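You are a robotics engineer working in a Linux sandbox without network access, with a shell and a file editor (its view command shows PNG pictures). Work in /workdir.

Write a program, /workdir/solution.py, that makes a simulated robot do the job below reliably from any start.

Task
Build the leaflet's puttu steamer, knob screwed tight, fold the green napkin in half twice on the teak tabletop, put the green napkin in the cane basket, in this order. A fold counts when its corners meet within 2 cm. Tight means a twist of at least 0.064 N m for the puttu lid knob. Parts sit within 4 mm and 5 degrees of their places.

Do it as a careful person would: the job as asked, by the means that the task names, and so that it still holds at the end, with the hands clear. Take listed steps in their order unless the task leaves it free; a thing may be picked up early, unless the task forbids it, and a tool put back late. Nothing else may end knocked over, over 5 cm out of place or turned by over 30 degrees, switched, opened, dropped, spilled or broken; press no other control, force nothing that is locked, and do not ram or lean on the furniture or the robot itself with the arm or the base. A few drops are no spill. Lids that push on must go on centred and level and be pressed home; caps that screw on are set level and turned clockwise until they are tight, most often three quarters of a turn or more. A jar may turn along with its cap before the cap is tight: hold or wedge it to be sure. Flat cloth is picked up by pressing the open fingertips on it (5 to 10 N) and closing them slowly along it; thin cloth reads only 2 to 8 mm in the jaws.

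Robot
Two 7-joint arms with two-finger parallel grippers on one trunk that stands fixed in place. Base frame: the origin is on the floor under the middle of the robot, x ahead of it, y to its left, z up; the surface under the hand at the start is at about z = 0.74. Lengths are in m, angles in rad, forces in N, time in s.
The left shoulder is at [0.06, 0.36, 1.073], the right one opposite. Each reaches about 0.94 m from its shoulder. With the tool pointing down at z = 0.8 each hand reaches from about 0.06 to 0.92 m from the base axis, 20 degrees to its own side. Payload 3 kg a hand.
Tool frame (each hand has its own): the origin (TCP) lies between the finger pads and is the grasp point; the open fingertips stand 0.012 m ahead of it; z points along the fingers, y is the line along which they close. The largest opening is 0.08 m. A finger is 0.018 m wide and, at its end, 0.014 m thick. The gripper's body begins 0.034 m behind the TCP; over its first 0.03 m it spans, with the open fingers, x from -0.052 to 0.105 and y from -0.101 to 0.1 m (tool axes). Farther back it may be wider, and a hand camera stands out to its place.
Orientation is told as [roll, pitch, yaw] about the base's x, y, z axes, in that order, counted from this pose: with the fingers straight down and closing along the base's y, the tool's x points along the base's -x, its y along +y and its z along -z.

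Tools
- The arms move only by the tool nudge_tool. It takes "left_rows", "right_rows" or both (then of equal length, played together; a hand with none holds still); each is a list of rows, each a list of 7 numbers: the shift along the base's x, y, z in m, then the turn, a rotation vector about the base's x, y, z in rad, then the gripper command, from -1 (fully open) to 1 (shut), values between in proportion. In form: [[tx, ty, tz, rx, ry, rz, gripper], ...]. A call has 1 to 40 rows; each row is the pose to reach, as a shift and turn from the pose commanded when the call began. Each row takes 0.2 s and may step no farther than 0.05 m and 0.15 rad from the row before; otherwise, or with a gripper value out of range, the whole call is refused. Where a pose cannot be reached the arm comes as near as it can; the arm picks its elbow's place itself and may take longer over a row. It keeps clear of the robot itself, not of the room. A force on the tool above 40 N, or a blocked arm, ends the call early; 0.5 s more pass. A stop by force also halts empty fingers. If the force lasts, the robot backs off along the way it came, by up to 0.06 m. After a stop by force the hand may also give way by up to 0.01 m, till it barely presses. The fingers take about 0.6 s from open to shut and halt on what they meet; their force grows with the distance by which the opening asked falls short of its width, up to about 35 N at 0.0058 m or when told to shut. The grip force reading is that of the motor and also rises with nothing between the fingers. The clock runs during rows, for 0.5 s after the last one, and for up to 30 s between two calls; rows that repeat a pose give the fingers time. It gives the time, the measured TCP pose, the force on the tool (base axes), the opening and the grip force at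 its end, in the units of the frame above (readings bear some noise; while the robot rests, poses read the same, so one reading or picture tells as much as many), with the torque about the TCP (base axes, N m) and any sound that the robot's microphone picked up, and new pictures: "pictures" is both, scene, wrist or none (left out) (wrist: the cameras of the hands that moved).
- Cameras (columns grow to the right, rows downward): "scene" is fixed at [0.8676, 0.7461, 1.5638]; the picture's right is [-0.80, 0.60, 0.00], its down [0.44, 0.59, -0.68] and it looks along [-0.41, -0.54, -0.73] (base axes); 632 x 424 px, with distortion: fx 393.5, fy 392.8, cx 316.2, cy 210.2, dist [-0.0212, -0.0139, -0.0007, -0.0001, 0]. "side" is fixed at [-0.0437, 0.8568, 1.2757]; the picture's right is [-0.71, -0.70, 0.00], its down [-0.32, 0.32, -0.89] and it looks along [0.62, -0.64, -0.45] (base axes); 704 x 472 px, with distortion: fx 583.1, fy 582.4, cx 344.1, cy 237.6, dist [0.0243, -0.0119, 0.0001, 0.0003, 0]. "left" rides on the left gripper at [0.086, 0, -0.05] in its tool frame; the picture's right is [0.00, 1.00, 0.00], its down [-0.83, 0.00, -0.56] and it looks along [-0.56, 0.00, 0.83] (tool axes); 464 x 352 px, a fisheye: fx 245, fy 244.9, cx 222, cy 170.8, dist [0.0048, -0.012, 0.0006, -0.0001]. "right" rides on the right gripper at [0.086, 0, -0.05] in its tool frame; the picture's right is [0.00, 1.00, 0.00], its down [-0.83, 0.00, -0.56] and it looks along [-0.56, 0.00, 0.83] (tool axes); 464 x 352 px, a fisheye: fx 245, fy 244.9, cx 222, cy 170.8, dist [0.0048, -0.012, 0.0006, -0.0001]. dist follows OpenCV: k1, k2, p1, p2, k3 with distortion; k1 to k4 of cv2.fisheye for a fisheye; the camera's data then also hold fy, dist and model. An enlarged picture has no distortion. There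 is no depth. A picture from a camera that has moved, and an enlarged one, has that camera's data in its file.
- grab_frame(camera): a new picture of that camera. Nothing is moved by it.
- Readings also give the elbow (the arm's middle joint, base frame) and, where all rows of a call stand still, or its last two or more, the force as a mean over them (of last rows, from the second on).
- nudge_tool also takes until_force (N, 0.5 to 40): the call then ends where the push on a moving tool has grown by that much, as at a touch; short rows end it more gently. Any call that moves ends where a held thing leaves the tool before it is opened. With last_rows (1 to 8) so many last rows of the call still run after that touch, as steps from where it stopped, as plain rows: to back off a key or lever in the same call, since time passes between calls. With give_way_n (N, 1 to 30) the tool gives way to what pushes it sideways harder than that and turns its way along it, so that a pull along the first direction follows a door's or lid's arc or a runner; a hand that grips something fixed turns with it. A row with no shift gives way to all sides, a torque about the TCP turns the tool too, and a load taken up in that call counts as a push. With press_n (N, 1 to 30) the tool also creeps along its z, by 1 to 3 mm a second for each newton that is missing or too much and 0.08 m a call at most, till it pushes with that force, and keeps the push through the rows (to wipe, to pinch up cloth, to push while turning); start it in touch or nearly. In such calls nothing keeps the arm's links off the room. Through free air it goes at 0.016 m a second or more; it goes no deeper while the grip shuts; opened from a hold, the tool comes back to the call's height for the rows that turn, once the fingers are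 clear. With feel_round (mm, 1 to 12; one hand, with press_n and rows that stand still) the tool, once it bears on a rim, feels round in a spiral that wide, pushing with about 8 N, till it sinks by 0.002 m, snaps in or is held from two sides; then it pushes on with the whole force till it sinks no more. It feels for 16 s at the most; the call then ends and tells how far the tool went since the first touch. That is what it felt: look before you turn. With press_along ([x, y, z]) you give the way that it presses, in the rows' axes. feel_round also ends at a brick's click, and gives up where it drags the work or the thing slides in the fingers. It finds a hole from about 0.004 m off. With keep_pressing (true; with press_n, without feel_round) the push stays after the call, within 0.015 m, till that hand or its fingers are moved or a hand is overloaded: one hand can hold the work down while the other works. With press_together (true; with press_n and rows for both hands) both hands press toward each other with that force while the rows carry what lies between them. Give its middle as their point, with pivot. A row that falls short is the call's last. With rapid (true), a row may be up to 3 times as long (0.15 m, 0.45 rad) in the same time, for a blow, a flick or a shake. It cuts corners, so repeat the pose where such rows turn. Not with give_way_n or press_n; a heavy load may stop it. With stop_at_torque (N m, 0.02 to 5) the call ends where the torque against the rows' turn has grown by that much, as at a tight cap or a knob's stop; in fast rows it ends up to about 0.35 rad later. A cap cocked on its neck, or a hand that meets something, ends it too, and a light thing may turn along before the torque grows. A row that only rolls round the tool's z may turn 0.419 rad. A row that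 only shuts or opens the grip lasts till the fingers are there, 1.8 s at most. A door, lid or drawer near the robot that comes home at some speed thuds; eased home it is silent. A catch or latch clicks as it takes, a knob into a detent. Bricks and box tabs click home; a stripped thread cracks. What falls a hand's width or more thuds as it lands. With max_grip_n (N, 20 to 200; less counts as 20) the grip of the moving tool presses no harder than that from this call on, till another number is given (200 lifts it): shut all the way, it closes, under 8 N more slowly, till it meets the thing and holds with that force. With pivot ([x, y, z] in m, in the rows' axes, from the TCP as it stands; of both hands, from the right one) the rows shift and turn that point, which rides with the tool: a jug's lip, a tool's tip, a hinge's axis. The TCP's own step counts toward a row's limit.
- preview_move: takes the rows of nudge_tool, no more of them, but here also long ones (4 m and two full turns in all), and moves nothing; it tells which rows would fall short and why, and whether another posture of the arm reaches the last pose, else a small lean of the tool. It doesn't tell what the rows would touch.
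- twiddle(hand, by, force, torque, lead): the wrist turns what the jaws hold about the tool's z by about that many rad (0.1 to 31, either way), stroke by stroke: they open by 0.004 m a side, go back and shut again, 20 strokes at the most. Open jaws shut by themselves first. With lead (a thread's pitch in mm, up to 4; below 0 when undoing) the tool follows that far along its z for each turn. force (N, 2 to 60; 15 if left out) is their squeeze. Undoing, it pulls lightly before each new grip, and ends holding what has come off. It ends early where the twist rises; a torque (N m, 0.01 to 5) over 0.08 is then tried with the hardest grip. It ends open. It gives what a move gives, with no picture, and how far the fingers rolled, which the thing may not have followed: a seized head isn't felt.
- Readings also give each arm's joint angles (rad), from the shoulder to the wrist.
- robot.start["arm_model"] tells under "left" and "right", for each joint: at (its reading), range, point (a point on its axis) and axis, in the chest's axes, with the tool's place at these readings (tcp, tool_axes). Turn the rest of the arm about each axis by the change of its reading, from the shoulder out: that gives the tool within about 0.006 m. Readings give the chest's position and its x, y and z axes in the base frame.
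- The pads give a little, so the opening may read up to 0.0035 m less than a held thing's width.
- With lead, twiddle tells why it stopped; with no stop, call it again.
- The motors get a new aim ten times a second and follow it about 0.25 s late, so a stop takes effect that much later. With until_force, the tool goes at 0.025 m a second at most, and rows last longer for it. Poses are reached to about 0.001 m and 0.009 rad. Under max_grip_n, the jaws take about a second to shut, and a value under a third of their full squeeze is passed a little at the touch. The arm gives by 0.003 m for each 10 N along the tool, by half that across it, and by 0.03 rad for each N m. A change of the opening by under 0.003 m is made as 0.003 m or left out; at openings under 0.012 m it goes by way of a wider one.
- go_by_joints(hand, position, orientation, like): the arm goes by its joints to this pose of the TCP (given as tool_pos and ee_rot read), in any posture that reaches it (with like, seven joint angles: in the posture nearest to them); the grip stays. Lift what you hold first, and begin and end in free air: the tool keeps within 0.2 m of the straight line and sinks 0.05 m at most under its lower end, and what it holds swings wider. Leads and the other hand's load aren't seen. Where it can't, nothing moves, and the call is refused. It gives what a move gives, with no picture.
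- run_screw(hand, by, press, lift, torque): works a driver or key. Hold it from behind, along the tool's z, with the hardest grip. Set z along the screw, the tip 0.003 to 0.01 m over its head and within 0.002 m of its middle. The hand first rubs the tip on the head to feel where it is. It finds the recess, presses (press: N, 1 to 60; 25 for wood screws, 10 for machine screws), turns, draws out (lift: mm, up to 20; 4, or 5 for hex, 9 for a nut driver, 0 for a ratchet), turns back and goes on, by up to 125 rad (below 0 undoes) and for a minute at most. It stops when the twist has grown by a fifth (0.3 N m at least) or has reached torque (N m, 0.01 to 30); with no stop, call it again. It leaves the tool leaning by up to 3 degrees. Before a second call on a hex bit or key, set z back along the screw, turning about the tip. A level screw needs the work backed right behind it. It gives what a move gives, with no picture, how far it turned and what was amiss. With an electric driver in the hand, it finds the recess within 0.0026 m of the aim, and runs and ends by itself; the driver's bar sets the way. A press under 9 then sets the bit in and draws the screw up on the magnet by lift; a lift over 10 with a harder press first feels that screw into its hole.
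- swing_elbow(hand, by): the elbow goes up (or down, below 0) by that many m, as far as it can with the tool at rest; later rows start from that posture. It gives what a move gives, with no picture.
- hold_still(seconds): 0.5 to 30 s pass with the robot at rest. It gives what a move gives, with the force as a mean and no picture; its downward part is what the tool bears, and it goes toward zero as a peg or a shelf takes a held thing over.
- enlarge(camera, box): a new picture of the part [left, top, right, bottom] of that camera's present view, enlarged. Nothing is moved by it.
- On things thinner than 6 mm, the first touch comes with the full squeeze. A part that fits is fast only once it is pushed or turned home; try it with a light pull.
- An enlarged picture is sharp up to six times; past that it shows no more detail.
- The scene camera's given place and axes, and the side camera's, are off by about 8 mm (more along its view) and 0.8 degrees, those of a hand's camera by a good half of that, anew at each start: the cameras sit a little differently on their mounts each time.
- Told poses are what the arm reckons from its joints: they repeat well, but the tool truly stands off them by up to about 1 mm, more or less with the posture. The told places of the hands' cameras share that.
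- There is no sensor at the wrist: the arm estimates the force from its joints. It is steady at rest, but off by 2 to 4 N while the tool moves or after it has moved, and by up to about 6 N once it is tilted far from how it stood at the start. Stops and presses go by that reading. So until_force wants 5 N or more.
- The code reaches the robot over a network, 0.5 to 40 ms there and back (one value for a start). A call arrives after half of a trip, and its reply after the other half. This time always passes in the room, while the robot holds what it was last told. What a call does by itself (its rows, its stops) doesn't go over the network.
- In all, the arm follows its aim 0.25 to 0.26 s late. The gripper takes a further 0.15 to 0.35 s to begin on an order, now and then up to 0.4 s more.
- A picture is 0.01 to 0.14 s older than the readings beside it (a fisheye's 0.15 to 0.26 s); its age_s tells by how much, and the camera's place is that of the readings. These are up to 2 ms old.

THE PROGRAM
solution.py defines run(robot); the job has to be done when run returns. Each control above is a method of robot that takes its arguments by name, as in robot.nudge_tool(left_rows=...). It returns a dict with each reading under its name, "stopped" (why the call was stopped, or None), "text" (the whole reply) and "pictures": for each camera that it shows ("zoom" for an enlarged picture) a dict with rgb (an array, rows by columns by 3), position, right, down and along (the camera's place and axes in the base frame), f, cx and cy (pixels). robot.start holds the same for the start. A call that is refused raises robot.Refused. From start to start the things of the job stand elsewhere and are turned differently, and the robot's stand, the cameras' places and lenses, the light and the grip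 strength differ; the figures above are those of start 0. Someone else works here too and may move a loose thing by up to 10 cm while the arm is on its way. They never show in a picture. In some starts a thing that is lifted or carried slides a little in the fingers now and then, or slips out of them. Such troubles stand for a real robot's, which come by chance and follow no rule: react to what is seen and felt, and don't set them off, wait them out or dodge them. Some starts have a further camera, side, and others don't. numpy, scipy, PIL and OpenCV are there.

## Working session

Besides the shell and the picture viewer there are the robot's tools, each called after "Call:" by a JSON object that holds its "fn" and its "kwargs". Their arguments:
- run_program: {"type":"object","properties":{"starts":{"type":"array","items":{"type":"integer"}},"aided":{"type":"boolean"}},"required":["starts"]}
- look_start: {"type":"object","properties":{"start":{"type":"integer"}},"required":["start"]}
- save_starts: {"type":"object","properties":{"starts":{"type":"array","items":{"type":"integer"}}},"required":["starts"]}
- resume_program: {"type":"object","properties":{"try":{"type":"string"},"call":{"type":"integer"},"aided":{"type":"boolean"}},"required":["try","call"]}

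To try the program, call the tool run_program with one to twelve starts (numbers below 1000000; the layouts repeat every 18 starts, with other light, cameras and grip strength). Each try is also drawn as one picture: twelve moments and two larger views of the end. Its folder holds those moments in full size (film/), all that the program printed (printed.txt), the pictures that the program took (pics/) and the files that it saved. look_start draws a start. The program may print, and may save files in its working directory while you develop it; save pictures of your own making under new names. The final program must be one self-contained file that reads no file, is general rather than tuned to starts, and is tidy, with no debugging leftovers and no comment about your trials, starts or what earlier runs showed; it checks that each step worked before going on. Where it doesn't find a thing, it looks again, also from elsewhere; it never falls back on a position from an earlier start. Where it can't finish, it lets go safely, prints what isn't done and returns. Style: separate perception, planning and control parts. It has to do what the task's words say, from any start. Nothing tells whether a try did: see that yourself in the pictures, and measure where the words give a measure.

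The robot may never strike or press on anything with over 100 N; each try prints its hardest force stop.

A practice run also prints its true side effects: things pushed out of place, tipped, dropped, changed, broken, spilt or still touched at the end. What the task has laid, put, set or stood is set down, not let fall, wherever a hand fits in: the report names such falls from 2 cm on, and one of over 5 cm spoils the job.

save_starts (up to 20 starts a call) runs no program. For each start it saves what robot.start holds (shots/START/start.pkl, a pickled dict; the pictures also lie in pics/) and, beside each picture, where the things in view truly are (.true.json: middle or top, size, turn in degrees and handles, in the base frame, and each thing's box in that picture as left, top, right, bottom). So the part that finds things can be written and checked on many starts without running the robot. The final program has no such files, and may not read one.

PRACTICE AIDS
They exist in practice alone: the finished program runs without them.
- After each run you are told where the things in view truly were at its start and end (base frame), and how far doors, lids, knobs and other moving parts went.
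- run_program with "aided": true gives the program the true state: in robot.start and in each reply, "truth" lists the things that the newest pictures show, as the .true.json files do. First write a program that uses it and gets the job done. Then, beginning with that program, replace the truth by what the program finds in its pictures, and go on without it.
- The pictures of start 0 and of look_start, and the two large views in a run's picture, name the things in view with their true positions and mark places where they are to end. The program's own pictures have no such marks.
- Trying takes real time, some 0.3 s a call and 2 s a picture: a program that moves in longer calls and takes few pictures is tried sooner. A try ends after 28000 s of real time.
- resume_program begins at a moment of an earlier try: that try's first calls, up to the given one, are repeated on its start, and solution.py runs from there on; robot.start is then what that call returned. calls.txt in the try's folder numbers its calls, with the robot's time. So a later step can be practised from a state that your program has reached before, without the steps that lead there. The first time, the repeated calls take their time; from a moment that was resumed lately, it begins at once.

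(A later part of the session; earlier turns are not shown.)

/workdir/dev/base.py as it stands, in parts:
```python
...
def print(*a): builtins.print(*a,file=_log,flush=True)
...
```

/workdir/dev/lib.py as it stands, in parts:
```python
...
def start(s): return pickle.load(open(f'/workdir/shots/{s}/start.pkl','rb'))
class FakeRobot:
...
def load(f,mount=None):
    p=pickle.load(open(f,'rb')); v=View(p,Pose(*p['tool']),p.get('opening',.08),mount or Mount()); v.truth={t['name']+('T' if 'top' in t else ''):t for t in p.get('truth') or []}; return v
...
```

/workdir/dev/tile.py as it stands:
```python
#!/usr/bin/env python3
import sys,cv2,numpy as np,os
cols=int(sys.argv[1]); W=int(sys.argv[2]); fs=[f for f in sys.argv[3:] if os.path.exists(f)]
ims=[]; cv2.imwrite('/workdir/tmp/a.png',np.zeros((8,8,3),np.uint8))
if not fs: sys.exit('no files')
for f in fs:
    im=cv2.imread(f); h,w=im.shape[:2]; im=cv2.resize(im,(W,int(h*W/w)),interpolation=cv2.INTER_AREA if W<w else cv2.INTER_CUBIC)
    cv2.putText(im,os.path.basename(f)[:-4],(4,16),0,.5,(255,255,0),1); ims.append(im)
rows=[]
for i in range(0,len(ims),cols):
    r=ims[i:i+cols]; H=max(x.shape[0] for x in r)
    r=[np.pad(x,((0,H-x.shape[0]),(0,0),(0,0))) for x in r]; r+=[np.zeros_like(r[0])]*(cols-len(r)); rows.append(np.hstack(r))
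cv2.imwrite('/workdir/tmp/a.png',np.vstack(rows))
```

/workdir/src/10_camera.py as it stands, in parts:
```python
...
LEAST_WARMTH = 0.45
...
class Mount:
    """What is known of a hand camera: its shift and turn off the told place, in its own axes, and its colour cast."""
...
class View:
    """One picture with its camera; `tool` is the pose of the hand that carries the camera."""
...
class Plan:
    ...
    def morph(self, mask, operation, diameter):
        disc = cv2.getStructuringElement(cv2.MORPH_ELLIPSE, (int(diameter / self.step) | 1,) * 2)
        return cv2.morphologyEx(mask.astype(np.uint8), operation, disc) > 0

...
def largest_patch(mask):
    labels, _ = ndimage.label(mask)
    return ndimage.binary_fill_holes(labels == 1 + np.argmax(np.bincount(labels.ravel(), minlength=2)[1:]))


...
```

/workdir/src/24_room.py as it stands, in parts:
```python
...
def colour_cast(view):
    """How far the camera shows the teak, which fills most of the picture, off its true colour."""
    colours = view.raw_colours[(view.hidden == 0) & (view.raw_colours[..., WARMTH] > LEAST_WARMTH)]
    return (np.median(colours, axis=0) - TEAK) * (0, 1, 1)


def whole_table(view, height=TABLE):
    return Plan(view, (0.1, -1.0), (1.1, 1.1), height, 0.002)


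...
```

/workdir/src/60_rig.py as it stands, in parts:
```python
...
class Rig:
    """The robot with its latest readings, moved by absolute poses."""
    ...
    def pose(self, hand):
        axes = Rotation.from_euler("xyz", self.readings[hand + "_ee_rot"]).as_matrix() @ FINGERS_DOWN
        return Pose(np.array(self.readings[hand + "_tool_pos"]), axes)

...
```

```bash
cd /workdir && cat src/60_rig.py src/62_pilot.py src/66_cloth.py; cat dev/dbg.py dev/exp.sh dev/lib.py; cat tmp/e_cloth.py
```

```text
# ---------------------------------------------------------------------------
# Control: the robot's calls
# ---------------------------------------------------------------------------

ROW_TIME = 0.2
MAX_ROWS = 40


class Rig:
    """The robot with its latest readings, moved by absolute poses."""

    def __init__(self, robot):
        self.robot = robot
        self.readings = dict(robot.start)
        chest = Pose(np.array(self.readings["chest position"]), np.array(self.readings["chest axes"]).T)
        self.arms = {hand: ArmModel(robot.start["arm_model"][hand], chest) for hand in HANDS}
        self.opening = {hand: FULL_OPENING if self.width(hand) > 0.02 else 0.0 for hand in HANDS}

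    def call(self, control, **arguments):
        try:
            reply = getattr(self.robot, control)(**arguments)
        except self.robot.Refused as refusal:
            raise StepFailed(f"{control} was refused: {refusal}") from refusal
        self.readings.update(reply)
        return reply

    def pose(self, hand):
        axes = Rotation.from_euler("xyz", self.readings[hand + "_ee_rot"]).as_matrix() @ FINGERS_DOWN
        return Pose(np.array(self.readings[hand + "_tool_pos"]), axes)

    def joints(self, hand):
        return np.array(self.readings[hand + "_joint angles"])

    def width(self, hand):
        return self.readings[hand + "_grip_width"]

    def force(self, hand):
        return np.array(self.readings[hand + "_wrist_force"])

    def wait(self, seconds):
        self.call("hold_still", seconds=seconds)

    def play(self, steps, **options):
        """Play {hand: [(pose, opening), ...]}; gives the reply of the last call that was made."""
        total, done = len(next(iter(steps.values()))), 0
        while True:
            rows = {}
            for hand, row_goals in steps.items():
                start = self.pose(hand)
                rows[hand] = np.array([np.r_[pose.p - start.p, turn_vector(pose.R @ start.R.T), 1 - 2 * opening / FULL_OPENING]
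                                       for pose, opening in row_goals[done:done + MAX_ROWS]])
            turned = np.max([norm(r[:, 3:6]) for r in rows.values()], axis=0)
            count = int(np.argmax(turned > 2.8)) or len(turned)
            done += count
            reply = self.call("nudge_tool", **{hand + "_rows": r[:count].tolist() for hand, r in rows.items()}, **options)
            for hand, row_goals in steps.items():
                self.opening[hand] = row_goals[done - 1][1]
            if done == total or reply["stopped"] or "out of reach" in reply["text"]:
                return reply

    def follow(self, paths, speed=0.2, spin=0.6, rest=0, **options):
        """Take the hands through their waypoints {hand: [pose, ...]} together."""
        steps = {hand: [] for hand in paths}
        legs = {hand: list(itertools.pairwise([self.pose(hand), *path])) for hand, path in paths.items()}
        for leg in zip(*legs.values()):
            seconds = max(max(norm(b.p - a.p) / speed, norm(turn_vector(b.R @ a.R.T)) / spin) for a, b in leg)
            count = max(1, int(np.ceil(seconds / ROW_TIME - 0.1)))
            for hand, (a, b) in zip(paths, leg):
                steps[hand] += [(a.blend(b, (i + 1) / count), self.opening[hand]) for i in range(count)]
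        return self.play({hand: rows + rows[-1:] * rest for hand, rows in steps.items()}, **options)

    def glide(self, paths, within=0.003, **options):
        """As follow, but the hands have to arrive; a small miss is corrected."""
        for _ in range(3):
            reply = self.follow(paths, **options)
            paths = {hand: path[-1:] for hand, path in paths.items()}
            miss = max(max(norm(self.pose(hand).p - goal.p), 0.06 * norm(turn_vector(self.pose(hand).R @ goal.R.T)))
                       for hand, (goal,) in paths.items())
            if reply["stopped"] or miss < within or "out of reach" in reply["text"]:
                break
        if reply["stopped"] or miss > 0.006:
            raise StepFailed(f"a hand did not get to its place ({reply['stopped'] or 'out of reach'})")

    def move(self, hand, *path, **options):
        return self.glide({hand: path}, **options)

    def swing(self, hand, pose):
        """Go to a pose in free air, by the joints where the arm has to change its posture."""
        joints, margin = (x[0] for x in self.arms[hand].solve([pose]))
        if margin < 0:
            raise StepFailed(f"the {hand} hand cannot reach {np.round(pose.p, 2)}")
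        angles = Rotation.from_matrix(pose.R @ FINGERS_DOWN).as_euler("xyz")
        self.call("go_by_joints", hand=hand, position=pose.p.tolist(), orientation=angles.tolist(), like=joints.tolist())

    def jaws(self, openings, seconds=0.6, **options):
        """Bring the fingers of {hand: opening} there, evenly over the given time."""
        count = max(1, round(seconds / ROW_TIME))
        steps = {}
        for hand, goal in openings.items():
            ramp = np.linspace(min(self.width(hand), FULL_OPENING), goal, count + 1)[1:].clip(0, FULL_OPENING)
            steps[hand] = [(self.pose(hand), opening) for opening in [*ramp, goal]]
        return self.play(steps, **options)


# ---------------------------------------------------------------------------
# Control: moving about the room and looking
# ---------------------------------------------------------------------------

PARKED = {"left": Pose(vec(0.4, 0.55, 1.13), pointing_down()), "right": Pose(vec(0.38, -0.52, 1.1), pointing_down())}


class Pilot:
    """Takes the hands from place to place and keeps the picture of the room."""

    def __init__(self, robot):
        self.rig, self.room, self.mount = Rig(robot), Room(), Mount()

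    def space(self, without=()):
        return Space(self.rig.arms, self.room, without)

    def travel(self, hand, goal, without=(), load=0.0):
        """Go over everything to the goal, coming down on it from above."""
        rig = self.rig
        up, over = self.space(without).route(hand, rig.pose(hand), goal, rig.opening[hand], load)
        if norm(up.p - rig.pose(hand).p) > 0.005:
            rig.follow({hand: [up]})
        try:
            rig.swing(hand, over)
        except StepFailed:
            rig.swing(hand, PARKED[hand])
            rig.swing(hand, over)
        if norm(goal.p - rig.pose(hand).p) > 0.004:
            rig.move(hand, goal)

    def park(self, hand):
        if norm(self.rig.pose(hand).p - PARKED[hand].p) > 0.05:
            self.travel(hand, PARKED[hand])

    def picture(self, points=None, margin=0.0):
        """A picture from the looking hand, enlarged round the points if any are given."""
        rig = self.rig
        tool, opening = rig.pose(LOOKER), rig.width(LOOKER)
        if points is None:
            return View(rig.call("grab_frame", camera=LOOKER)["pictures"][LOOKER], tool, opening, self.mount)
        lens = rig.robot.start["pictures"][LOOKER] if LOOKER in rig.robot.start["pictures"] else rig.call("grab_frame", camera=LOOKER)["pictures"][LOOKER]
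        pixels = vec(lens["cx"], lens["cy"]) + lens["f"] * sight_angles(tool, points)
        border = lens["f"] * margin / norm(points.mean(axis=0) - tool @ CAMERA_MOUNT)
        box = np.array([pixels.min(axis=0) - border, pixels.max(axis=0) + border]).clip(0, lens["rgb"].shape[1::-1])
        return View(rig.call("enlarge", camera=LOOKER, box=box.astype(int).ravel().tolist())["pictures"]["zoom"], tool, opening, self.mount)

    def look(self, points, margin, distances, elevations, yaws=ALL_ROUND):
        self.park(other(LOOKER))
        self.travel(LOOKER, plan_look(self.space(), self.rig.joints(LOOKER), points, distances, elevations, yaws))
        self.rig.wait(0.5)
        return self.picture(points, margin)


# ---------------------------------------------------------------------------
# Control: the napkin
# ---------------------------------------------------------------------------

LEAST_CLOTH = 0.0008


class Folder:
    """Spreads the napkin, folds it and puts it in the basket."""

    def __init__(self, pilot):
        self.pilot, self.rig, self.room = pilot, pilot.rig, pilot.room

    def look(self):
        """The napkin as it lies now, sought where it was last known to be and then over the whole table."""
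        for distance in (0.52, 0.58, 0.62):
            points = self.room.napkin
            self.view = self.pilot.look(points, 0.07, (distance, distance - 0.06), (1.5, 1.35, 1.2))
            try:
                napkin = Napkin(Plan(self.view, points.min(axis=0) - 0.09, points.max(axis=0) + 0.09, TABLE + 0.002), self.room.front)
                self.room.napkin = napkin.outline[::10]
                if napkin.whole:
                    return napkin
            except StepFailed:
                pass
            plan = whole_table(self.pilot.picture())
            self.room.napkin = plan.outline(napkin_patch(plan))[::10]
        raise StepFailed("the napkin cannot be seen whole")

    def approach(self, picks):
        """Bring the open hands just over their pinches; two hands come in from their own sides."""
        rig, space = self.rig, self.pilot.space()
        if len(picks) == 1:
            self.pilot.park(other(*picks))
        for hand, pick in picks.items():
            aside = vec(0, 1 if hand == "left" else -1, 0) * 0.09 * (len(picks) - 1)
            options = [space.lifted(hand, pick.shifted(aside * share), height) for share in (1, 0.5, 0) for height in (0.93, 1.0, 0.86)]
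            self.pilot.travel(hand, options[np.argmax(space.ease(hand, options, FULL_OPENING)[0].clip(None, 0.5))])
        rig.opening.update({hand: PINCH_OPENING for hand in picks})
        rig.glide({hand: [pick.raised(0.07)] for hand, pick in picks.items()})

    def pinch(self, picks):
        """Press the fingertips on the cloth and close them; tells whether every hand has cloth."""
        rig = self.rig
        rig.glide({hand: [pick.raised(0.004)] for hand, pick in picks.items()}, speed=0.12)
        rig.jaws({hand: PINCH_OPENING for hand in picks}, 0.8, press_n=7)
        if rig.jaws({hand: 0.0 for hand in picks}, 1.4, press_n=7)["stopped"]:
            rig.jaws({hand: 0.0 for hand in picks}, 0.6, press_n=7)
        return self.holding(picks)

    def holding(self, hands):
        return all(self.rig.width(hand) > LEAST_CLOTH for hand in hands)

    def draw_taut(self, carry, span):
        """Part the hands till the held edge pulls; gives the span at which it is straight but not strained."""
        widest = carry.lay(carry.hang.span + carry.hang.slack)
        stopped = self.rig.follow({hand: path[:1] for hand, path in widest.items()}, speed=0.012, until_force=5)["stopped"]
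        return max(span, norm(self.rig.pose("left").p - self.rig.pose("right").p) - 0.012 * bool(stopped))

    def let_go(self, hands, flatten):
        """Open the fingers and lift them off; to flatten the pinched ridge they open while they press on it."""
        rig = self.rig
        if flatten:
            rig.jaws({hand: PINCH_OPENING for hand in hands}, 1.4, press_n=4)
        else:
            rig.jaws({hand: 0.03 for hand in hands}, 0.6)
        rig.follow({hand: [rig.pose(hand).raised(0.06)] for hand in hands}, speed=0.1)
        rig.opening.update({hand: FULL_OPENING for hand in hands})
        aside = {hand: vec(0, 0.05 if hand == "left" else -0.05, 0) * (len(hands) - 1) for hand in hands}
        rig.follow({hand: [rig.pose(hand).shifted(aside[hand] + UP * 0.08)] for hand in hands})

    def carry_out(self, carry, flatten):
        """Take the napkin up and lay it down as planned; tells whether the hands had it all the way."""
        rig, hang, hands = self.rig, carry.hang, list(carry.grips)
        self.approach(carry.picks)
        if not self.pinch(carry.picks):
            self.let_go(hands, True)
            return False
        span = hang.span - (0.015 if hang.slack else 0.002 * (len(hands) - 1))
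        self.room.napkin = carry.end @ hang.footprint
        rig.glide(carry.hoist(span), speed=0.18, rest=3)
        if hang.slack:
            span = self.draw_taut(carry, span)
        rig.glide(carry.lay(span), speed=0.13)
        held = self.holding(hands)
        self.let_go(hands, flatten)
        return held


import builtins, pickle, time, json, os
np.set_printoptions(precision=4,suppress=True,linewidth=170)
_log=open('log.txt','w'); T0=time.time()
def log(*a): builtins.print(*a,file=_log,flush=True)
TRUTH={}
_call=Rig.call
def _note(r):
    for t in r.get('truth') or []: TRUTH[t['name']+('T' if 'top' in t else '')]=t
def call(s,control,**k):
    r=_call(s,control,**k); _note(r); s.ncall=getattr(s,'ncall',0)+1
    odd=[l for l in r['text'].split('\n') if not l.startswith(('time','left_','right_','chest','left joints allow','right joints allow','taken','stops so far')) and 'cx and cy' not in l]
    if odd: log('  #%d t=%s'%(s.ncall,s.readings['time']),control,' | '.join(odd)[:400])
    return r
Rig.call=call
def state(g,h,tag=''):
    r=g.readings; log(tag,h,'#%d'%g.ncall,'t',r['time'],'real %.0f'%(time.time()-T0),'p',g.pose(h).p,'rot',r[h+'_ee_rot'],'F',g.force(h),'w',g.width(h),'gf',r[h+'_grasp_force'],'q',np.round(g.joints(h),2))
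def keep(name,v):
    v=pickle.loads(pickle.dumps({k:(x.p,x.R) if isinstance(x,Pose) else x for k,x in vars(v).items() if k not in('raw_colours','hidden','mount')}|{'error':v.mount.error,'cast':v.mount.cast,'truth':dict(TRUTH)}))
    pickle.dump(v,open(name+'.vw','wb'))
def _project(c,P):
    A=np.array([c['right'],c['down'],c['along']]); q=(np.array(P)-c['position'])@A.T
    return np.stack([c['cx']+c['f']*q[:,0]/q[:,2],c['cy']+c['f']*q[:,1]/q[:,2]],1)
_cams={}
def zoom_at(g,name,P,rad,cam='scene'):
    if cam not in _cams: _cams[cam]=g.robot.start['pictures'].get(cam) or g.call('grab_frame',camera=cam)['pictures'][cam]
    c=_cams[cam]; H,W=c['rgb'].shape[:2]; u=_project(c,np.array([P]))[0]; k=c['f']*rad/norm(np.array(P)-c['position'])
    try: p=g.call('enlarge',camera=cam,box=[int(x) for x in (max(0,u[0]-k),max(0,u[1]-k),min(W,u[0]+k),min(H,u[1]+k))])['pictures']['zoom']; cv2.imwrite(name+'.png',p['rgb'][:,:,::-1])
    except StepFailed: pass
def guarded(f):
    def run(robot):
        import traceback
        P=Pilot(robot); P.rig.ncall=0; _note(robot.start)
        try: f(P)
        except Exception: log(traceback.format_exc())
        log('end t %s real %.0f'%(P.rig.readings['time'],time.time()-T0))
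    return run
NAMES={POT:'puttu pot',NOZZLE:'steam nozzle',CUP:'puttu cup',SIEVE:'sieve disc',LID:'puttu cup lid',KNOB:'puttu lid knob'}
def tpose(S):
    t=TRUTH[NAMES[S]]; R=turn(UP*np.radians(t['yaw'])); c=np.array(t['centre'])
    return Pose(c-R@[.0245 if S is CUP else 0,0,S.height/2],R)
def tlog(tag,*Ss):
    for S in Ss:
        t=TRUTH[NAMES[S]]; log(' ',tag,S.name,'foot',tpose(S).p,'yaw',t['yaw'],'tilt',t['tilt'])
def cd(tag):
    if 'green napkin' not in TRUTH: return
    c=np.array(TRUTH['green napkin']['own_corners']); log(tag,'dist',{f'{i}{j}':round(1000*norm(c[i]-c[j])) for i,j in itertools.combinations(range(4),2)},c.tolist())
    return c
def draw_nap(N,view,truth=None,marks=()):
    P=N.plan; im=sample(view.rgb,view.project(P.grid))[:,:,::-1].copy(); I=lambda p:tuple(np.round(P.cells(np.array(p))).astype(int))
    for p,h in zip(N.outline,N.hem_likeness):
        cv2.circle(im,I(p),1,(255,80,0) if h>.3 else (0,0,0),-1)
    for t in N.tips:
        if t.likeness>.3: cv2.putText(im,'%.2f'%t.likeness,I(t.p-.025*t.inward-[0,.02,0]),0,.7,(0,255,255),2)
        if t.likeness>.55:
            for w in (1,-1): cv2.circle(im,I(N.run(t.index,w*N.hem_length(t,w))),6,(255,0,255),2)
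    if truth and 'green napkin' in truth:
      for i,c in enumerate(truth['green napkin']['own_corners']): cv2.circle(im,I(c),4,(0,0,255),-1); cv2.putText(im,'%d:%d'%(i,round(c[2]*1000-741)),I(np.array(c)+[.022,.004,0]),0,.6,(80,80,255),2)
    for m in marks: cv2.drawMarker(im,I(m),(255,255,0),0,22,2)
    cv2.putText(im,'%.2f'%N.share,(5,im.shape[0]-8),0,.8,(255,255,255),2)
    return im[::-1,::-1] if 0 else im
#!/bin/bash
# solution.py = all sources + debug helpers + experiment from stdin
cd /workdir; cat src/*.py dev/dbg.py - > solution.py; python3 -m py_compile solution.py
import glob,os,pickle,json,time,sys
exec(''.join(open(f).read() for f in sorted(glob.glob('/workdir/src/*.py'))))
np.set_printoptions(precision=4,suppress=True,linewidth=170)
def start(s): return pickle.load(open(f'/workdir/shots/{s}/start.pkl','rb'))
class FakeRobot:
    Refused=Exception
    def __init__(s,n): s.start=start(n)
def load(f,mount=None):
    p=pickle.load(open(f,'rb')); v=View(p,Pose(*p['tool']),p.get('opening',.08),mount or Mount()); v.truth={t['name']+('T' if 'top' in t else ''):t for t in p.get('truth') or []}; return v
NAMES={POT:'puttu pot',NOZZLE:'steam nozzle',CUP:'puttu cup',SIEVE:'sieve disc',LID:'puttu cup lid',KNOB:'puttu lid knob'}
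def middle(part,pose): return pose@vec(.0245*(part is CUP),0,part.height/2)
def draw(v,poses,k=2):
    im=cv2.resize(v.rgb[:,:,::-1],None,fx=k,fy=k,interpolation=cv2.INTER_CUBIC)
    for m,q in poses.items():
        e=Edges(m,q,v,.001)
        for u,a in zip(v.project(q@e.points),e.agreement): cv2.circle(im,tuple(np.round((u+.5)*k-.5).astype(int)),1,(0,int(255*a),int(255*(1-a))),-1)
    return im
def vload(f):
    d=pickle.load(open(f,'rb')); v=View.__new__(View); v.mount=Mount(d.pop('error'),d.pop('cast'))
    for k,x in d.items(): setattr(v,k,Pose(*x) if k in('told','tool') else x)
    return v
def survey(P):
    g=P.rig; P.park('right'); g.swing('left',viewpoint(vec(.56,.2,.74),.58,np.pi,1.5,.1)); g.wait(.5)
    o=P.picture(); P.mount.cast=colour_cast(o); R=find_room(o); vars(P.room).update(vars(R)); R=P.room; keep('over',o)
    R.parts[POT]=Pose(R.board.p+UP*.01,np.eye(3)); pts=R.board@(BOARD.corners*(1.15,1.5,1)); V=[]
    for i,y in enumerate((np.pi,-1.2,.9)):
        V.append(P.look(pts,.02,(.42,.38,.46),(1.2,1.35,1.05),y+np.arange(-2,3)*.2)); keep('s%d'%i,V[-1])
    R.board=fit({BOARD:R.board},[o]+V,(.012,.008,.005,.003,.002,.0015),mount=P.mount)[BOARD]
    N=find_room(o); R.front,R.basket,R.leaflet=N.front,N.basket,N.leaflet; log('mount',P.mount.error*1000,'front',R.front)
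    plan=whole_table(o); R.napkin=plan.outline(napkin_patch(plan))[::10]
    R.parts={S:tpose(S) for S in PARTS}
def move_pot(P):
    g=P.rig; R=P.room; L='left'; site=building_site(P.space()); S=P.space([POT]); pot=R.parts[POT]; log('site',site,'board',R.board.p)
    ys=ALL_ROUND; a=[Pose(pot.p+UP*.082,pointing_down(y)) for y in ys]; b=[Pose(site+UP*.082,pointing_down(y)) for y in ys]
    ea,eb=S.ease(L,a,.05)[0],S.ease(L,b,.05)[0]; i=np.argmax(np.minimum(ea,eb)); log('ease',ea[i],eb[i])
    g.jaws({L:.01},.2); P.travel(L,a[i].raised(.06)); g.move(L,a[i],speed=.08); g.jaws({L:.08},1.4); state(g,L,'pot grip')
    g.move(L,a[i].raised(.15)); g.move(L,at:=b[i].raised(.15)); g.move(L,b[i].raised(.015)); g.follow({L:[b[i].raised(-.015)]},until_force=6); state(g,L,'pot down')
    g.jaws({L:.015},.6); g.move(L,b[i].raised(.12)); g.jaws({L:.08},.2)
    c=Pose(site,np.eye(3)); R.parts[POT]=c
def shot(F,name,marks=()):
    N=F.look(); keep(name,F.view); cd(name); cv2.imwrite(name+'.png',draw_nap(N,F.view,TRUTH,marks)); log(name,'share %.2f'%N.share,'call',F.rig.ncall,'t',F.rig.readings['time'],'tips',[round(t.likeness,2) for t in N.tips if t.likeness>.3]); return N
def mark(F,N,name,C):
    cv2.imwrite(name+'.png',draw_nap(N,F.view,TRUTH,[q.p for q in C.hang.pinches])); H=C.hang
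    log(' PLAN',name,'n',len(H.pinches),'span %.3f'%H.span,'flipped',H.flipped,'lean',H.lean,'end',C.end.p,'ang %.0f sweep %.0f'%(np.degrees(heading(C.end.R[:,0])),np.degrees(C.sweep)),{h[0]:(i,int(np.sign(y))) for h,(i,y) in C.grips.items()})
    im=cv2.imread(name+'.png'); cv2.putText(im,'%s %.0f'%('FLIP' if H.flipped else 'unfl',np.degrees(heading(C.end.R[:,0]))),(90,im.shape[0]-8),0,.8,(255,255,255),2); cv2.imwrite(name+'.png',im)
_taut=Folder.draw_taut
def taut(s,c,span):
    r=_taut(s,c,span); log('  taut',c.hang.span,'->',r); return r
Folder.draw_taut=taut
_pinch=Folder.pinch
def pinch(s,p):
    r=_pinch(s,p); log('  pinch',r,[s.rig.width(h) for h in p],'call',s.rig.ncall); return r
Folder.pinch=pinch
def cloth(P,lays=6):
    F=Folder(P); shun=[]
    for k in range(lays+1):
        N=shot(F,'a%d'%k)
        if N.corners is not None: break
        if k==lays: return
        t=time.time(); C=plan_spreading(P.space(),N,shun); mark(F,N,'a%d'%k,C); log('  planned in %.1f'%(time.time()-t))
        shun=[] if F.carry_out(C,True) else shun+[q.p for q in C.hang.pinches]
    C=plan_first_fold(P.space(),N); mark(F,N,'a%d'%k,C); F.carry_out(C,False); N=shot(F,'b0')
    C=plan_second_fold(P.space(),N); mark(F,N,'b0',C); F.carry_out(C,False); N=shot(F,'b1')
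    C=plan_stowing(P.space(),N,C.end); mark(F,N,'b1',C); F.carry_out(C,False); N=shot(F,'b2')
@guarded
def run(P):
    survey(P); move_pot(P); cloth(P)
```

```bash
cd /workdir && ls runs/028_start1 runs/028_start1/film; cat runs/028_start1/log.txt; cat runs/028_start1/calls.txt | cut -c1-300; for s in 2 13; do echo == $s; tail -25 runs/028_start$s/log.txt | cut -c1-250; done
```

```text
runs/028_start1:
calls.txt
film
film.png
log.txt
pics
printed.txt
solution.py

runs/028_start1/film:
00_0s.png
01_0s.png
02_0s.png
03_0s.png
04_0s.png
05_0s.png
06_3s.png
07_3s.png
08_3s.png
09_3s.png
10_3s.png
11_3s.png
  #1 t=2.5 go_by_joints stopped (right hand): the force on the tool passed its limit at 40 N (the readings are from after the stop); the commanded pose is now the measured one
  #2 t=3.4 nudge_tool stopped in row 2 (right hand): the force on the tool passed its limit at 40 N (the readings are from after the stop); the commanded pose is now the measured one
Traceback (most recent call last):
  File "solution.py", line 1634, in run
    try: f(P)
         ~^^^
  File "solution.py", line 1707, in run
    survey(P); move_pot(P); cloth(P)
    ~~~~~~^^^
  File "solution.py", line 1663, in survey
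    g=P.rig; P.park('right'); g.swing('left',viewpoint(vec(.56,.2,.74),.58,np.pi,1.5,.1)); g.wait(.5)
             ~~~~~~^^^^^^^^^
  File "solution.py", line 1492, in park
    self.travel(hand, PARKED[hand])
    ~~~~~~~~~~~^^^^^^^^^^^^^^^^^^^^
  File "solution.py", line 1488, in travel
    rig.move(hand, goal)
    ~~~~~~~~^^^^^^^^^^^^
  File "solution.py", line 1440, in move
    return self.glide({hand: path}, **options)
           ~~~~~~~~~~^^^^^^^^^^^^^^^^^^^^^^^^^
  File "solution.py", line 1437, in glide
    raise StepFailed(f"a hand did not get to its place ({reply['stopped'] or 'out of reach'})")
<run_path>.StepFailed: a hand did not get to its place (stopped in row 2 (right hand): the force on the tool passed its limit at 40 N (the readings are from after the stop); the commanded pose is now the measured one)

end t 3.4 real 4
1 2.5 s go_by_joints
2 3.4 s nudge_tool
== 2
mount [ 1.3067  0.3251 -9.8008 -3.3624  6.5924 -8.9731] front 0.336
site [0.556  0.7216 0.74  ] board [0.5428 0.3916 0.74  ]
ease 1.0 1.0
pot grip left #17 t 55.4 real 85 p [0.5412 0.3317 0.8331] rot [0.002, 0.002, 0.0] F [-0.6  2.1  4.5] w 0.0208 gf 0.0 q [ 0.04  0.26  0.02  2.46 -0.01  0.42  0.07]
  #22 t=62.5 nudge_tool stopped in row 1 (left hand): the force on the tool changed by as much as was asked; the commanded pose now lies on the row's line, as far along as the tool got
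pot down left #22 t 62.5 real 96 p [0.5568 0.7211 0.8333] rot [-0.002, 0.003, 0.0] F [-1.8  0.8  0.5] w 0.038 gf 0.0 q [-0.4   0.56 -0.23  1.96  0.2   0.65 -0.76]
Traceback (most recent call last):
  File "solution.py", line 1634, in run
    try: f(P)
         ~^^^
  File "solution.py", line 1707, in run
    survey(P); move_pot(P); cloth(P)
                            ~~~~~^^^
  File "solution.py", line 1697, in cloth
    N=shot(F,'a%d'%k)
  File "solution.py", line 1681, in shot
    N=F.look(); keep(name,F.view); cd(name); cv2.imwrite(name+'.png',draw_nap(N,F.view,TRUTH,marks)); log(name,'share %.2f'%N.share,'call',F.rig.ncall,'t',F.rig.readings['time'],'tips',[round(t.likeness,2) for t in N.tips if t.likeness>.3]); return N
  File "solution.py", line 1540, in look
    raise StepFailed("the napkin cannot be seen whole")
<run_path>.StepFailed: the napkin cannot be seen whole

end t 75.3 real 116
== 13
mount [ 2.1402 -0.769   3.6713  2.2557  3.0635 -1.0848] front 0.29000000000000004
site [0.51   0.7703 0.74  ] board [0.4942 0.4403 0.74  ]
ease 1.0 1.0
pot grip left #17 t 55.8 real 77 p [0.5022 0.3425 0.8332] rot [-0.004, 0.002, 0.002] F [1.  0.3 3.7] w 0.0208 gf 0.1 q [-0.02  0.18  0.06  2.59 -0.02  0.37  0.05]
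  #21 t=62.6 nudge_tool stopped in row 1 (left hand): the force on the tool changed by as much as was asked; the commanded pose now lies on the row's line, as far along as the tool got
pot down left #21 t 62.6 real 89 p [0.5102 0.7703 0.8341] rot [-0.002, 0.001, -0.004] F [-1.  -0.6 -0.2] w 0.0381 gf 0.1 q [-0.44  0.55 -0.3   1.98  0.26  0.64 -0.92]
Traceback (most recent call last):
  File "solution.py", line 1634, in run
    try: f(P)
         ~^^^
  File "solution.py", line 1707, in run
    survey(P); move_pot(P); cloth(P)
                            ~~~~~^^^
  File "solution.py", line 1697, in cloth
    N=shot(F,'a%d'%k)
  File "solution.py", line 1681, in shot
    N=F.look(); keep(name,F.view); cd(name); cv2.imwrite(name+'.png',draw_nap(N,F.view,TRUTH,marks)); log(name,'share %.2f'%N.share,'call',F.rig.ncall,'t',F.rig.readings['time'],'tips',[round(t.likeness,2) for t in N.tips if t.likeness>.3]); return N
  File "solution.py", line 1540, in look
    raise StepFailed("the napkin cannot be seen whole")
<run_path>.StepFailed: the napkin cannot be seen whole

end t 76.9 real 112
```

```bash
cd /workdir && ls runs/028_start2/pics | tail -8; python3 dev/tile.py 3 520 runs/028_start1/film/00_0s.png runs/028_start1/film/11_3s.png $(ls runs/028_start2/pics/*.png | tail -2) $(ls runs/028_start13/pics/*.png | tail -2)
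```

```text
039_zoom.json
039_zoom.png
040_left.json
040_left.png
043_zoom.json
043_zoom.png
044_left.json
044_left.png
```

View /workdir/tmp/a.png

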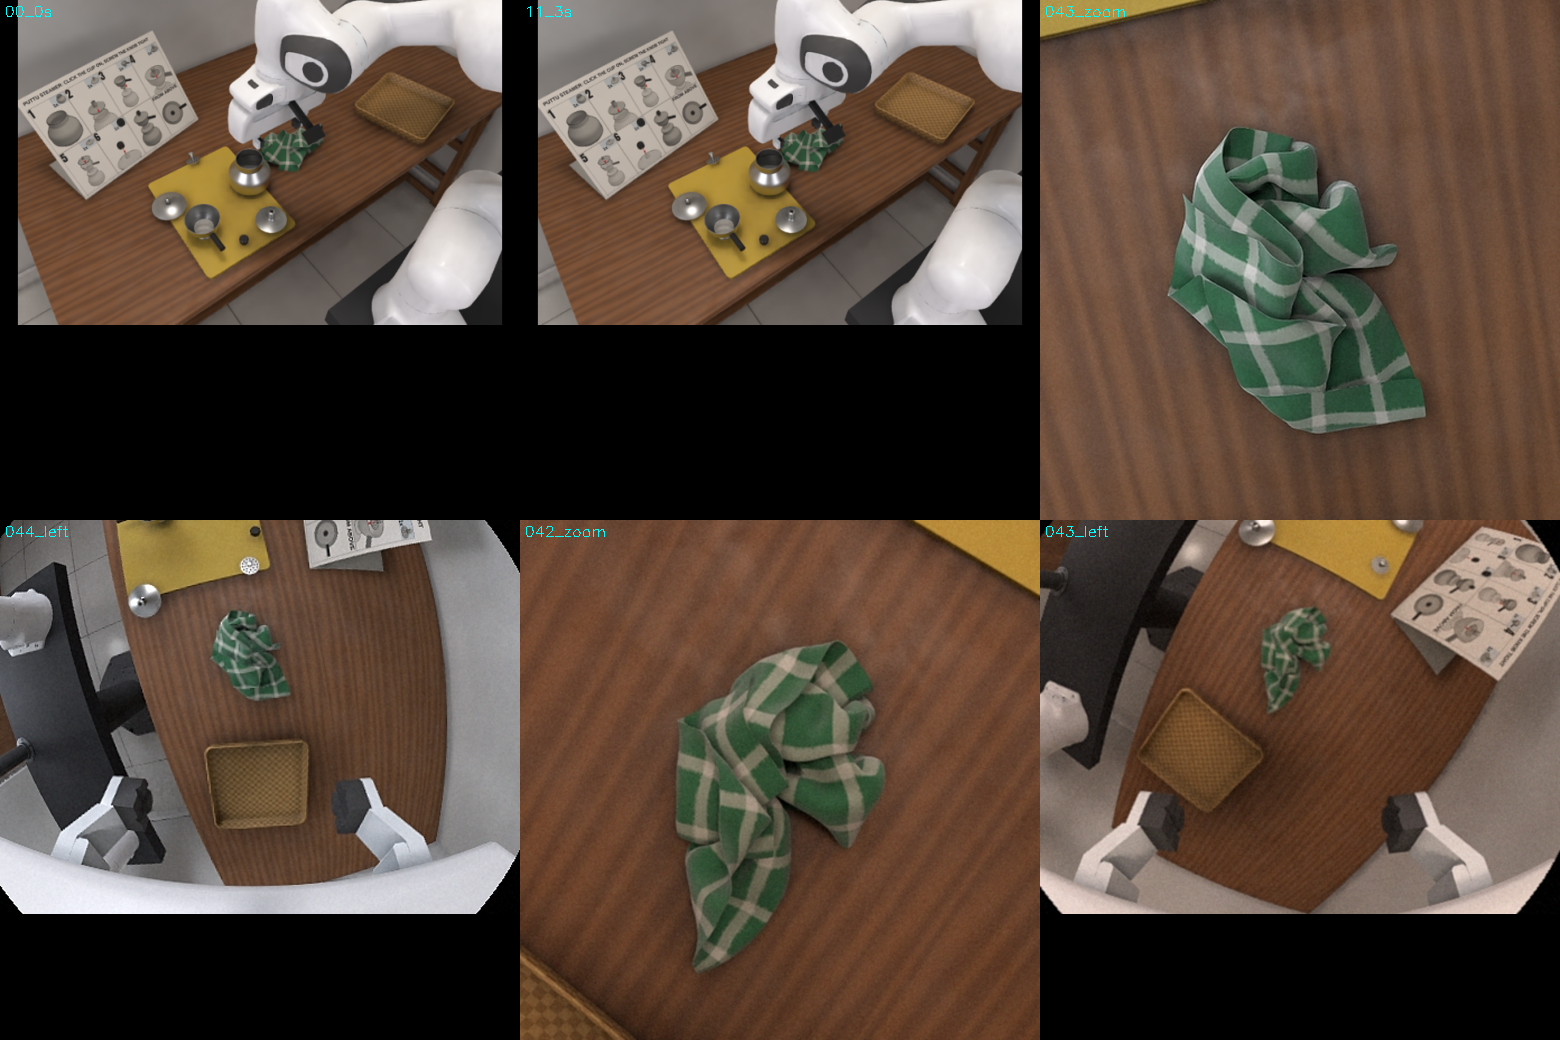

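```bash
cd /workdir && python3 - <<'E'
import cv2,numpy as np,pickle,glob
for f in ['runs/028_start2/pics/043_zoom.png','runs/028_start13/pics/042_zoom.png']:
    im=cv2.imread(f); print(im.shape,(im.max(axis=2)==0).sum())
for s in range(18):
    try: d=pickle.load(open(f'shots/{s}/start.pkl','rb'))
    except Exception as e: print(s,e); continue
    print(s,d['right_tool_pos'],d['right_ee_rot'],np.round(d['right_joint angles'],2),d['left_tool_pos'],d['left_ee_rot'],d['left_grip_width'], list(d['pictures']))
E
cat runs/028_start1/printed.txt; ls runs/028_start1/pics
```

```text
(464, 464, 3) 29
(464, 464, 3) 4
0 [0.6055, -0.1307, 1.0895] [0.0, 0.002, 0.002] [ 0.31  0.12  0.09  1.87 -0.01  1.16  0.4 ] [0.5018, 0.4101, 1.0418] [0.0, 0.0, 0.0] 0.08 ['scene', 'right', 'left', 'side']
1 [0.5218, 0.0652, 1.1242] [0.0, 0.0, 0.0] [ 0.67  0.22  0.08  1.65 -0.02  1.28  0.76] [0.4109, 0.4566, 1.0768] [0.0, 0.0, -0.002] 0.0799 ['scene', 'right', 'left', 'side']
2 [0.5113, -0.0762, 1.1274] [0.0, 0.0, 0.0] [ 0.47 -0.08  0.09  2.02  0.01  1.21  0.56] [0.4678, 0.3763, 1.0757] [0.0, 0.0, 0.0] 0.0801 ['scene', 'right', 'left', 'side']
3 [0.6233, -0.1115, 1.064] [0.0, 0.0, 0.001] [ 0.35  0.21  0.08  1.81 -0.02  1.12  0.43] [0.4944, 0.3331, 1.0661] [-0.002, 0.0, 0.002] 0.08 ['scene', 'right', 'left', 'side']
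4 [0.6251, -0.0281, 1.1195] [-0.002, 0.002, 0.002] [ 0.46  0.31  0.08  1.53 -0.03  1.31  0.55] [0.4352, 0.4262, 1.0885] [0.0, 0.0, -0.002] 0.08 ['scene', 'right', 'left', 'side']
5 [0.6484, -0.0325, 1.0749] [0.0, 0.0, 0.0] [ 0.45  0.39  0.08  1.52 -0.03  1.23  0.53] [0.3934, 0.4913, 1.0464] [0.0, -0.002, 0.002] 0.08 ['scene', 'right', 'left', 'side']
6 [0.658, -0.1322, 1.0774] [0.0, 0.0, 0.0] [ 0.28  0.28  0.1   1.69 -0.03  1.18  0.38] [0.4987, 0.3443, 1.0948] [0.0, 0.0, 0.0] 0.0801 ['scene', 'right', 'left', 'side']
7 [0.4076, 0.0503, 1.0854] [0.0, 0.0, 0.0] [ 0.76 -0.04  0.11  2.08  0.    1.1   0.87] [0.4129, 0.5102, 1.1149] [0.0, 0.0, 0.0] 0.08 ['scene', 'right', 'left', 'side']
8 [0.5973, 0.0115, 1.0636] [0.0, 0.002, 0.0] [ 0.54  0.33  0.08  1.65 -0.03  1.17  0.62] [0.2179, 0.7489, 1.0302] [0.0, 0.0, 0.0] 0.08 ['scene', 'right', 'left', 'side']
9 [0.5366, -0.0364, 1.0297] [0.0, -0.002, 0.002] [ 0.51  0.12  0.09  2.02 -0.01  0.99  0.6 ] [0.3899, 0.3654, 1.1146] [0.0, 0.0, 0.0] 0.08 ['scene', 'right', 'left', 'side']
10 [0.5307, 0.0941, 1.0832] [0.0, 0.0, 0.0] [ 0.7   0.32  0.07  1.61 -0.02  1.22  0.78] [0.3572, 0.4933, 1.0627] [-0.002, -0.002, 0.0] 0.0799 ['scene', 'right', 'left', 'side']
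11 [0.4845, 0.0272, 1.0822] [0.0, 0.0, 0.0] [ 0.65  0.07  0.09  1.95 -0.01  1.12  0.74] [0.4086, 0.4674, 1.1244] [-0.005, -0.005, -0.004] 0.0799 ['scene', 'right', 'left', 'side']
12 [0.4086, -0.0333, 1.0634] [0.0, 0.0, 0.0] [ 0.65 -0.2   0.1   2.31  0.02  1.03  0.74] [0.5171, 0.4087, 1.1058] [0.0, 0.0, 0.0] 0.0799 ['scene', 'right', 'left', 'side']
13 [0.5665, 0.0121, 1.035] [0.0, 0.0, 0.0] [ 0.56  0.27  0.08  1.8  -0.03  1.07  0.65] [0.3709, 0.3823, 1.0247] [-0.002, 0.002, 0.003] 0.0799 ['scene', 'right', 'left', 'side']
14 [0.4834, 0.0414, 1.0296] [0.0, 0.0, 0.0] [ 0.68  0.14  0.08  2.   -0.01  1.    0.77] [0.3745, 0.4364, 1.0353] [0.0, 0.0, 0.0] 0.08 ['scene', 'right', 'left', 'side']
15 [0.4843, 0.0315, 1.1102] [0.0, 0.0, 0.002] [ 0.67  0.06  0.08  1.89 -0.    1.19  0.75] [0.4088, 0.4229, 1.1119] [0.0, 0.002, 0.005] 0.08 ['scene', 'right', 'left', 'side']
16 [0.6336, -0.0296, 1.0858] [0.0, 0.0, 0.0] [ 0.46  0.35  0.07  1.57 -0.03  1.23  0.54] [0.5114, 0.4669, 1.084] [0.0, 0.0, 0.0] 0.08 ['scene', 'right', 'left', 'side']
17 [0.4843, 0.0305, 1.0781] [0.0, 0.0, 0.001] [ 0.66  0.08  0.09  1.95 -0.01  1.11  0.75] [0.4127, 0.468, 1.0797] [0.0, 0.0, 0.0] 0.08 ['scene', 'right', 'left', 'side']
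000_left.json
000_left.png
000_right.json
000_right.png
000_scene.json
000_scene.png
000_side.json
000_side.png
```

View /workdir/runs/028_start1/film.png

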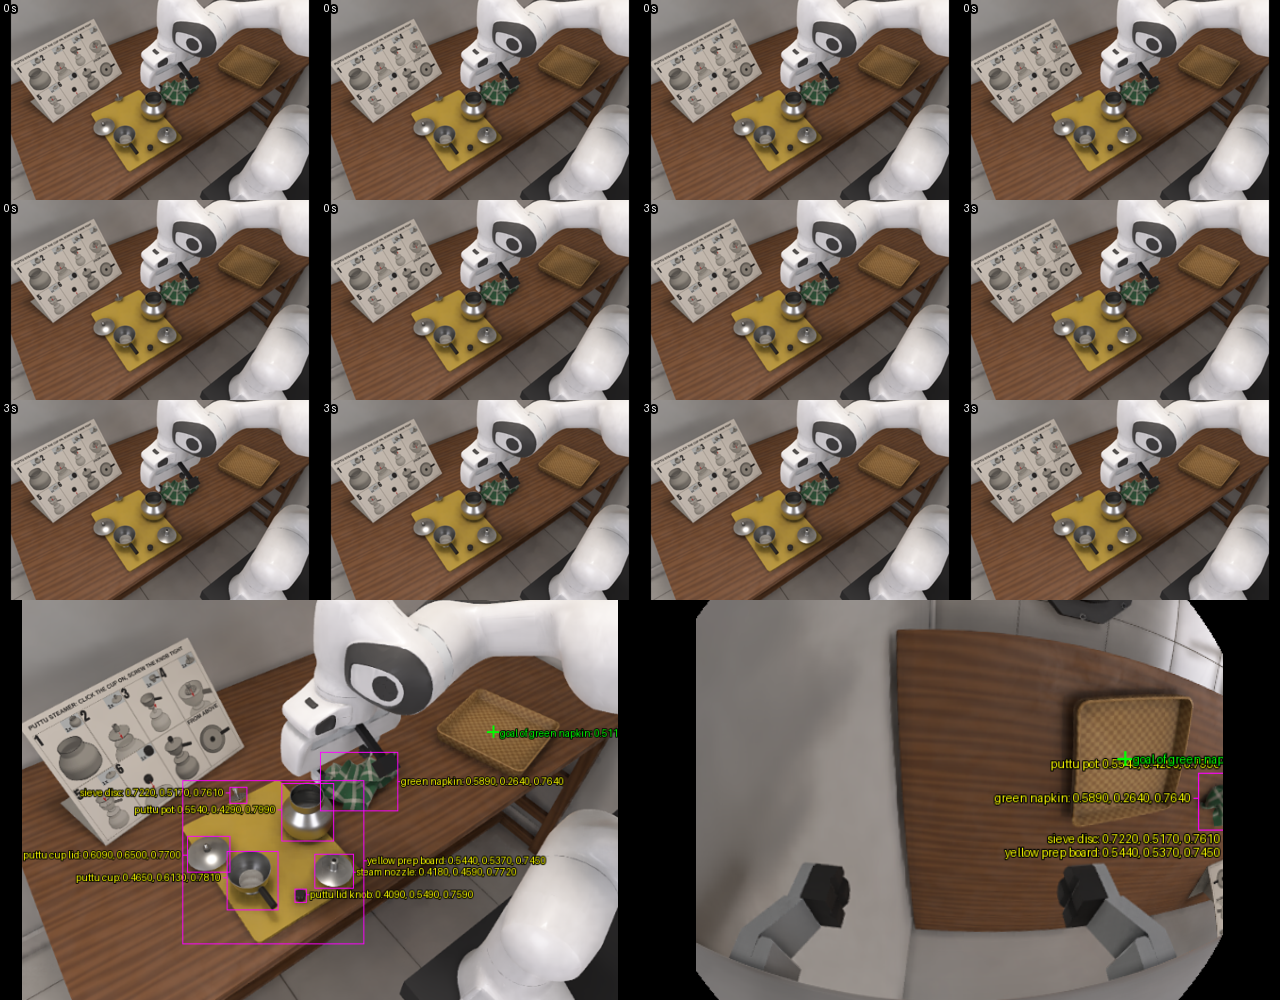

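```bash
cd /workdir && cat > dev/t_wall.py <<'E'
exec(open('/workdir/dev/lib.py').read())
ims=[]
for s in range(18):
    d=start(s); g=Rig(FakeRobot(s)); row=[]
    out=[]
    for h in ('right','left'):
        v=View(d['pictures'][h],g.pose(h),.08,Mount()); v.mount.cast=colour_cast(v); plan=whole_table(v)
        top=largest_patch(plan.morph(plan.seen & (plan.warmth > 0.8 * LEAST_WARMTH), cv2.MORPH_OPEN, 0.01))
        c=top.sum(axis=0)*plan.step>.1; out.append(plan.grid[0,c,1][[0,-1]])
    print(s,np.round(out,3).ravel())
    ims.append(cv2.resize(d['pictures']['right']['rgb'][:,:,::-1],(260,197)))
cv2.imwrite('tmp/a.png',np.vstack([np.hstack(ims[i:i+6]) for i in (0,6,12)]))
E
python3 dev/t_wall.py; python3 - <<'E'
import json,glob
for s in range(18):
    for f in glob.glob(f'/workdir/shots/{s}/pics/*scene.true.json'):
        d=json.load(open(f)); 
        if s==0: print(d)
        break
E
```

```text
0 [-0.776  0.478 -0.372  0.77 ]
1 [-0.572  0.804 -0.482  0.992]
2 [-0.714  0.842 -0.51   0.824]
3 [-0.754  0.486 -0.51   0.842]
4 [-0.69   0.59  -0.452  0.882]
5 [-0.616  0.602 -0.374  0.946]
6 [-0.77   0.458 -0.492  0.778]
7 [-0.59   0.818 -0.458  0.994]
8 [-0.614  0.664  0.146  0.94 ]
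9 [-0.68   0.636 -0.624  0.88 ]
10 [-0.572  0.83  -0.456  0.99 ]
11 [-0.614  0.966 -0.522  0.936]
12 [-0.75   0.656 -0.396  0.836]
13 [-0.676  0.608 -0.478  0.884]
14 [-0.568  0.778 -0.46   0.992]
15 [-0.648  0.764 -0.488  0.926]
16 [-0.684  0.55  -0.37   0.884]
17 [-0.638  0.598 -0.408  0.934]
{'time_s': 0.0, 'things': [{'name': 'puttu pot', 'centre': [0.541, 0.308, 0.799], 'size': [0.115, 0.115, 0.098], 'yaw': -25.0, 'tilt': 0, 'foot_top_z': [0.75, 0.848], 'box': [292, 232, 340, 285]}, {'name': 'steam nozzle', 'centre': [0.374, 0.277, 0.772], 'size': [0.08, 0.08, 0.044], 'yaw': 92.0, 'tilt': 0, 'foot_top_z': [0.75, 0.794], 'box': [344, 216, 375, 240]}, {'name': 'sieve disc', 'centre': [0.659, 0.395, 0.764], 'size': [0.042, 0.042, 0.028], 'yaw': 101.0, 'tilt': 0, 'foot_top_z': [0.75, 0.778], 'box': [288, 312, 307, 330]}, {'name': 'puttu cup lid', 'centre': [0.563, 0.477, 0.77], 'size': [0.09, 0.09, 0.04], 'yaw': -167.0, 'tilt': 0, 'foot_top_z': [0.75, 0.79], 'box': [333, 305, 375, 343]}, {'name': 'puttu cup', 'centre': [0.405, 0.494, 0.781], 'size': [0.135, 0.086, 0.062], 'yaw': 59.0, 'tilt': 0, 'foot_top_z': [0.75, 0.812], 'box': [392, 254, 431, 310]}, {'name': 'puttu lid knob', 'centre': [0.397, 0.352, 0.759], 'size': [0.024, 0.024, 0.019], 'yaw': -100.0, 'tilt': 0, 'foot_top_z': [0.75, 0.769], 'box': [367, 244, 377, 255]}, {'name': 'green napkin', 'centre': [0.493, -0.021, 0.764], 'corners': [[0.405, -0.015, 0.771], [0.575, -0.16, 0.754], [0.575, -0.16, 0.754], [0.461, 0.068, 0.755]], 'top_z': 0.807, 'own_corners': [[0.524, -0.028, 0.741], [0.47, 0.065, 0.741], [0.427, 0.028, 0.757], [0.575, -0.16, 0.754]], 'lies_open': 0.18, 'box': [216, 165, 291, 207]}, {'name': 'teak tabletop', 'top': [0.685, 0.003, 0.74], 'size': [1.555, 0.78], 'yaw': -90.0}, {'name': 'cane basket',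 'top': [0.485, -0.307, 0.745], 'size': [0.23, 0.23], 'yaw': -97.0}, {'name': 'yellow prep board', 'centre': [0.497, 0.361, 0.745], 'size': [0.26, 0.34, 0.01], 'yaw': -88.0, 'tilt': 0, 'foot_top_z': [0.74, 0.75], 'box': [258, 213, 409, 357]}, {'name': 'puttu steamer leaflet', 'centre': [0.845, 0.402, 0.873], 'size': [0.42, 0.193, 0.265], 'yaw': -75.0, 'tilt': 0, 'foot_top_z': [0.74, 1.005], 'box': [166, 282, 336, 432]}, {'name': 'cane basket', 'centre': [0.485, -0.307, 0.757], 'size': [0.25, 0.25, 0.035], 'yaw': -97.0, 'tilt': 0, 'foot_top_z': [0.74, 0.775], 'box': [173, 105, 267, 170]}]}
```

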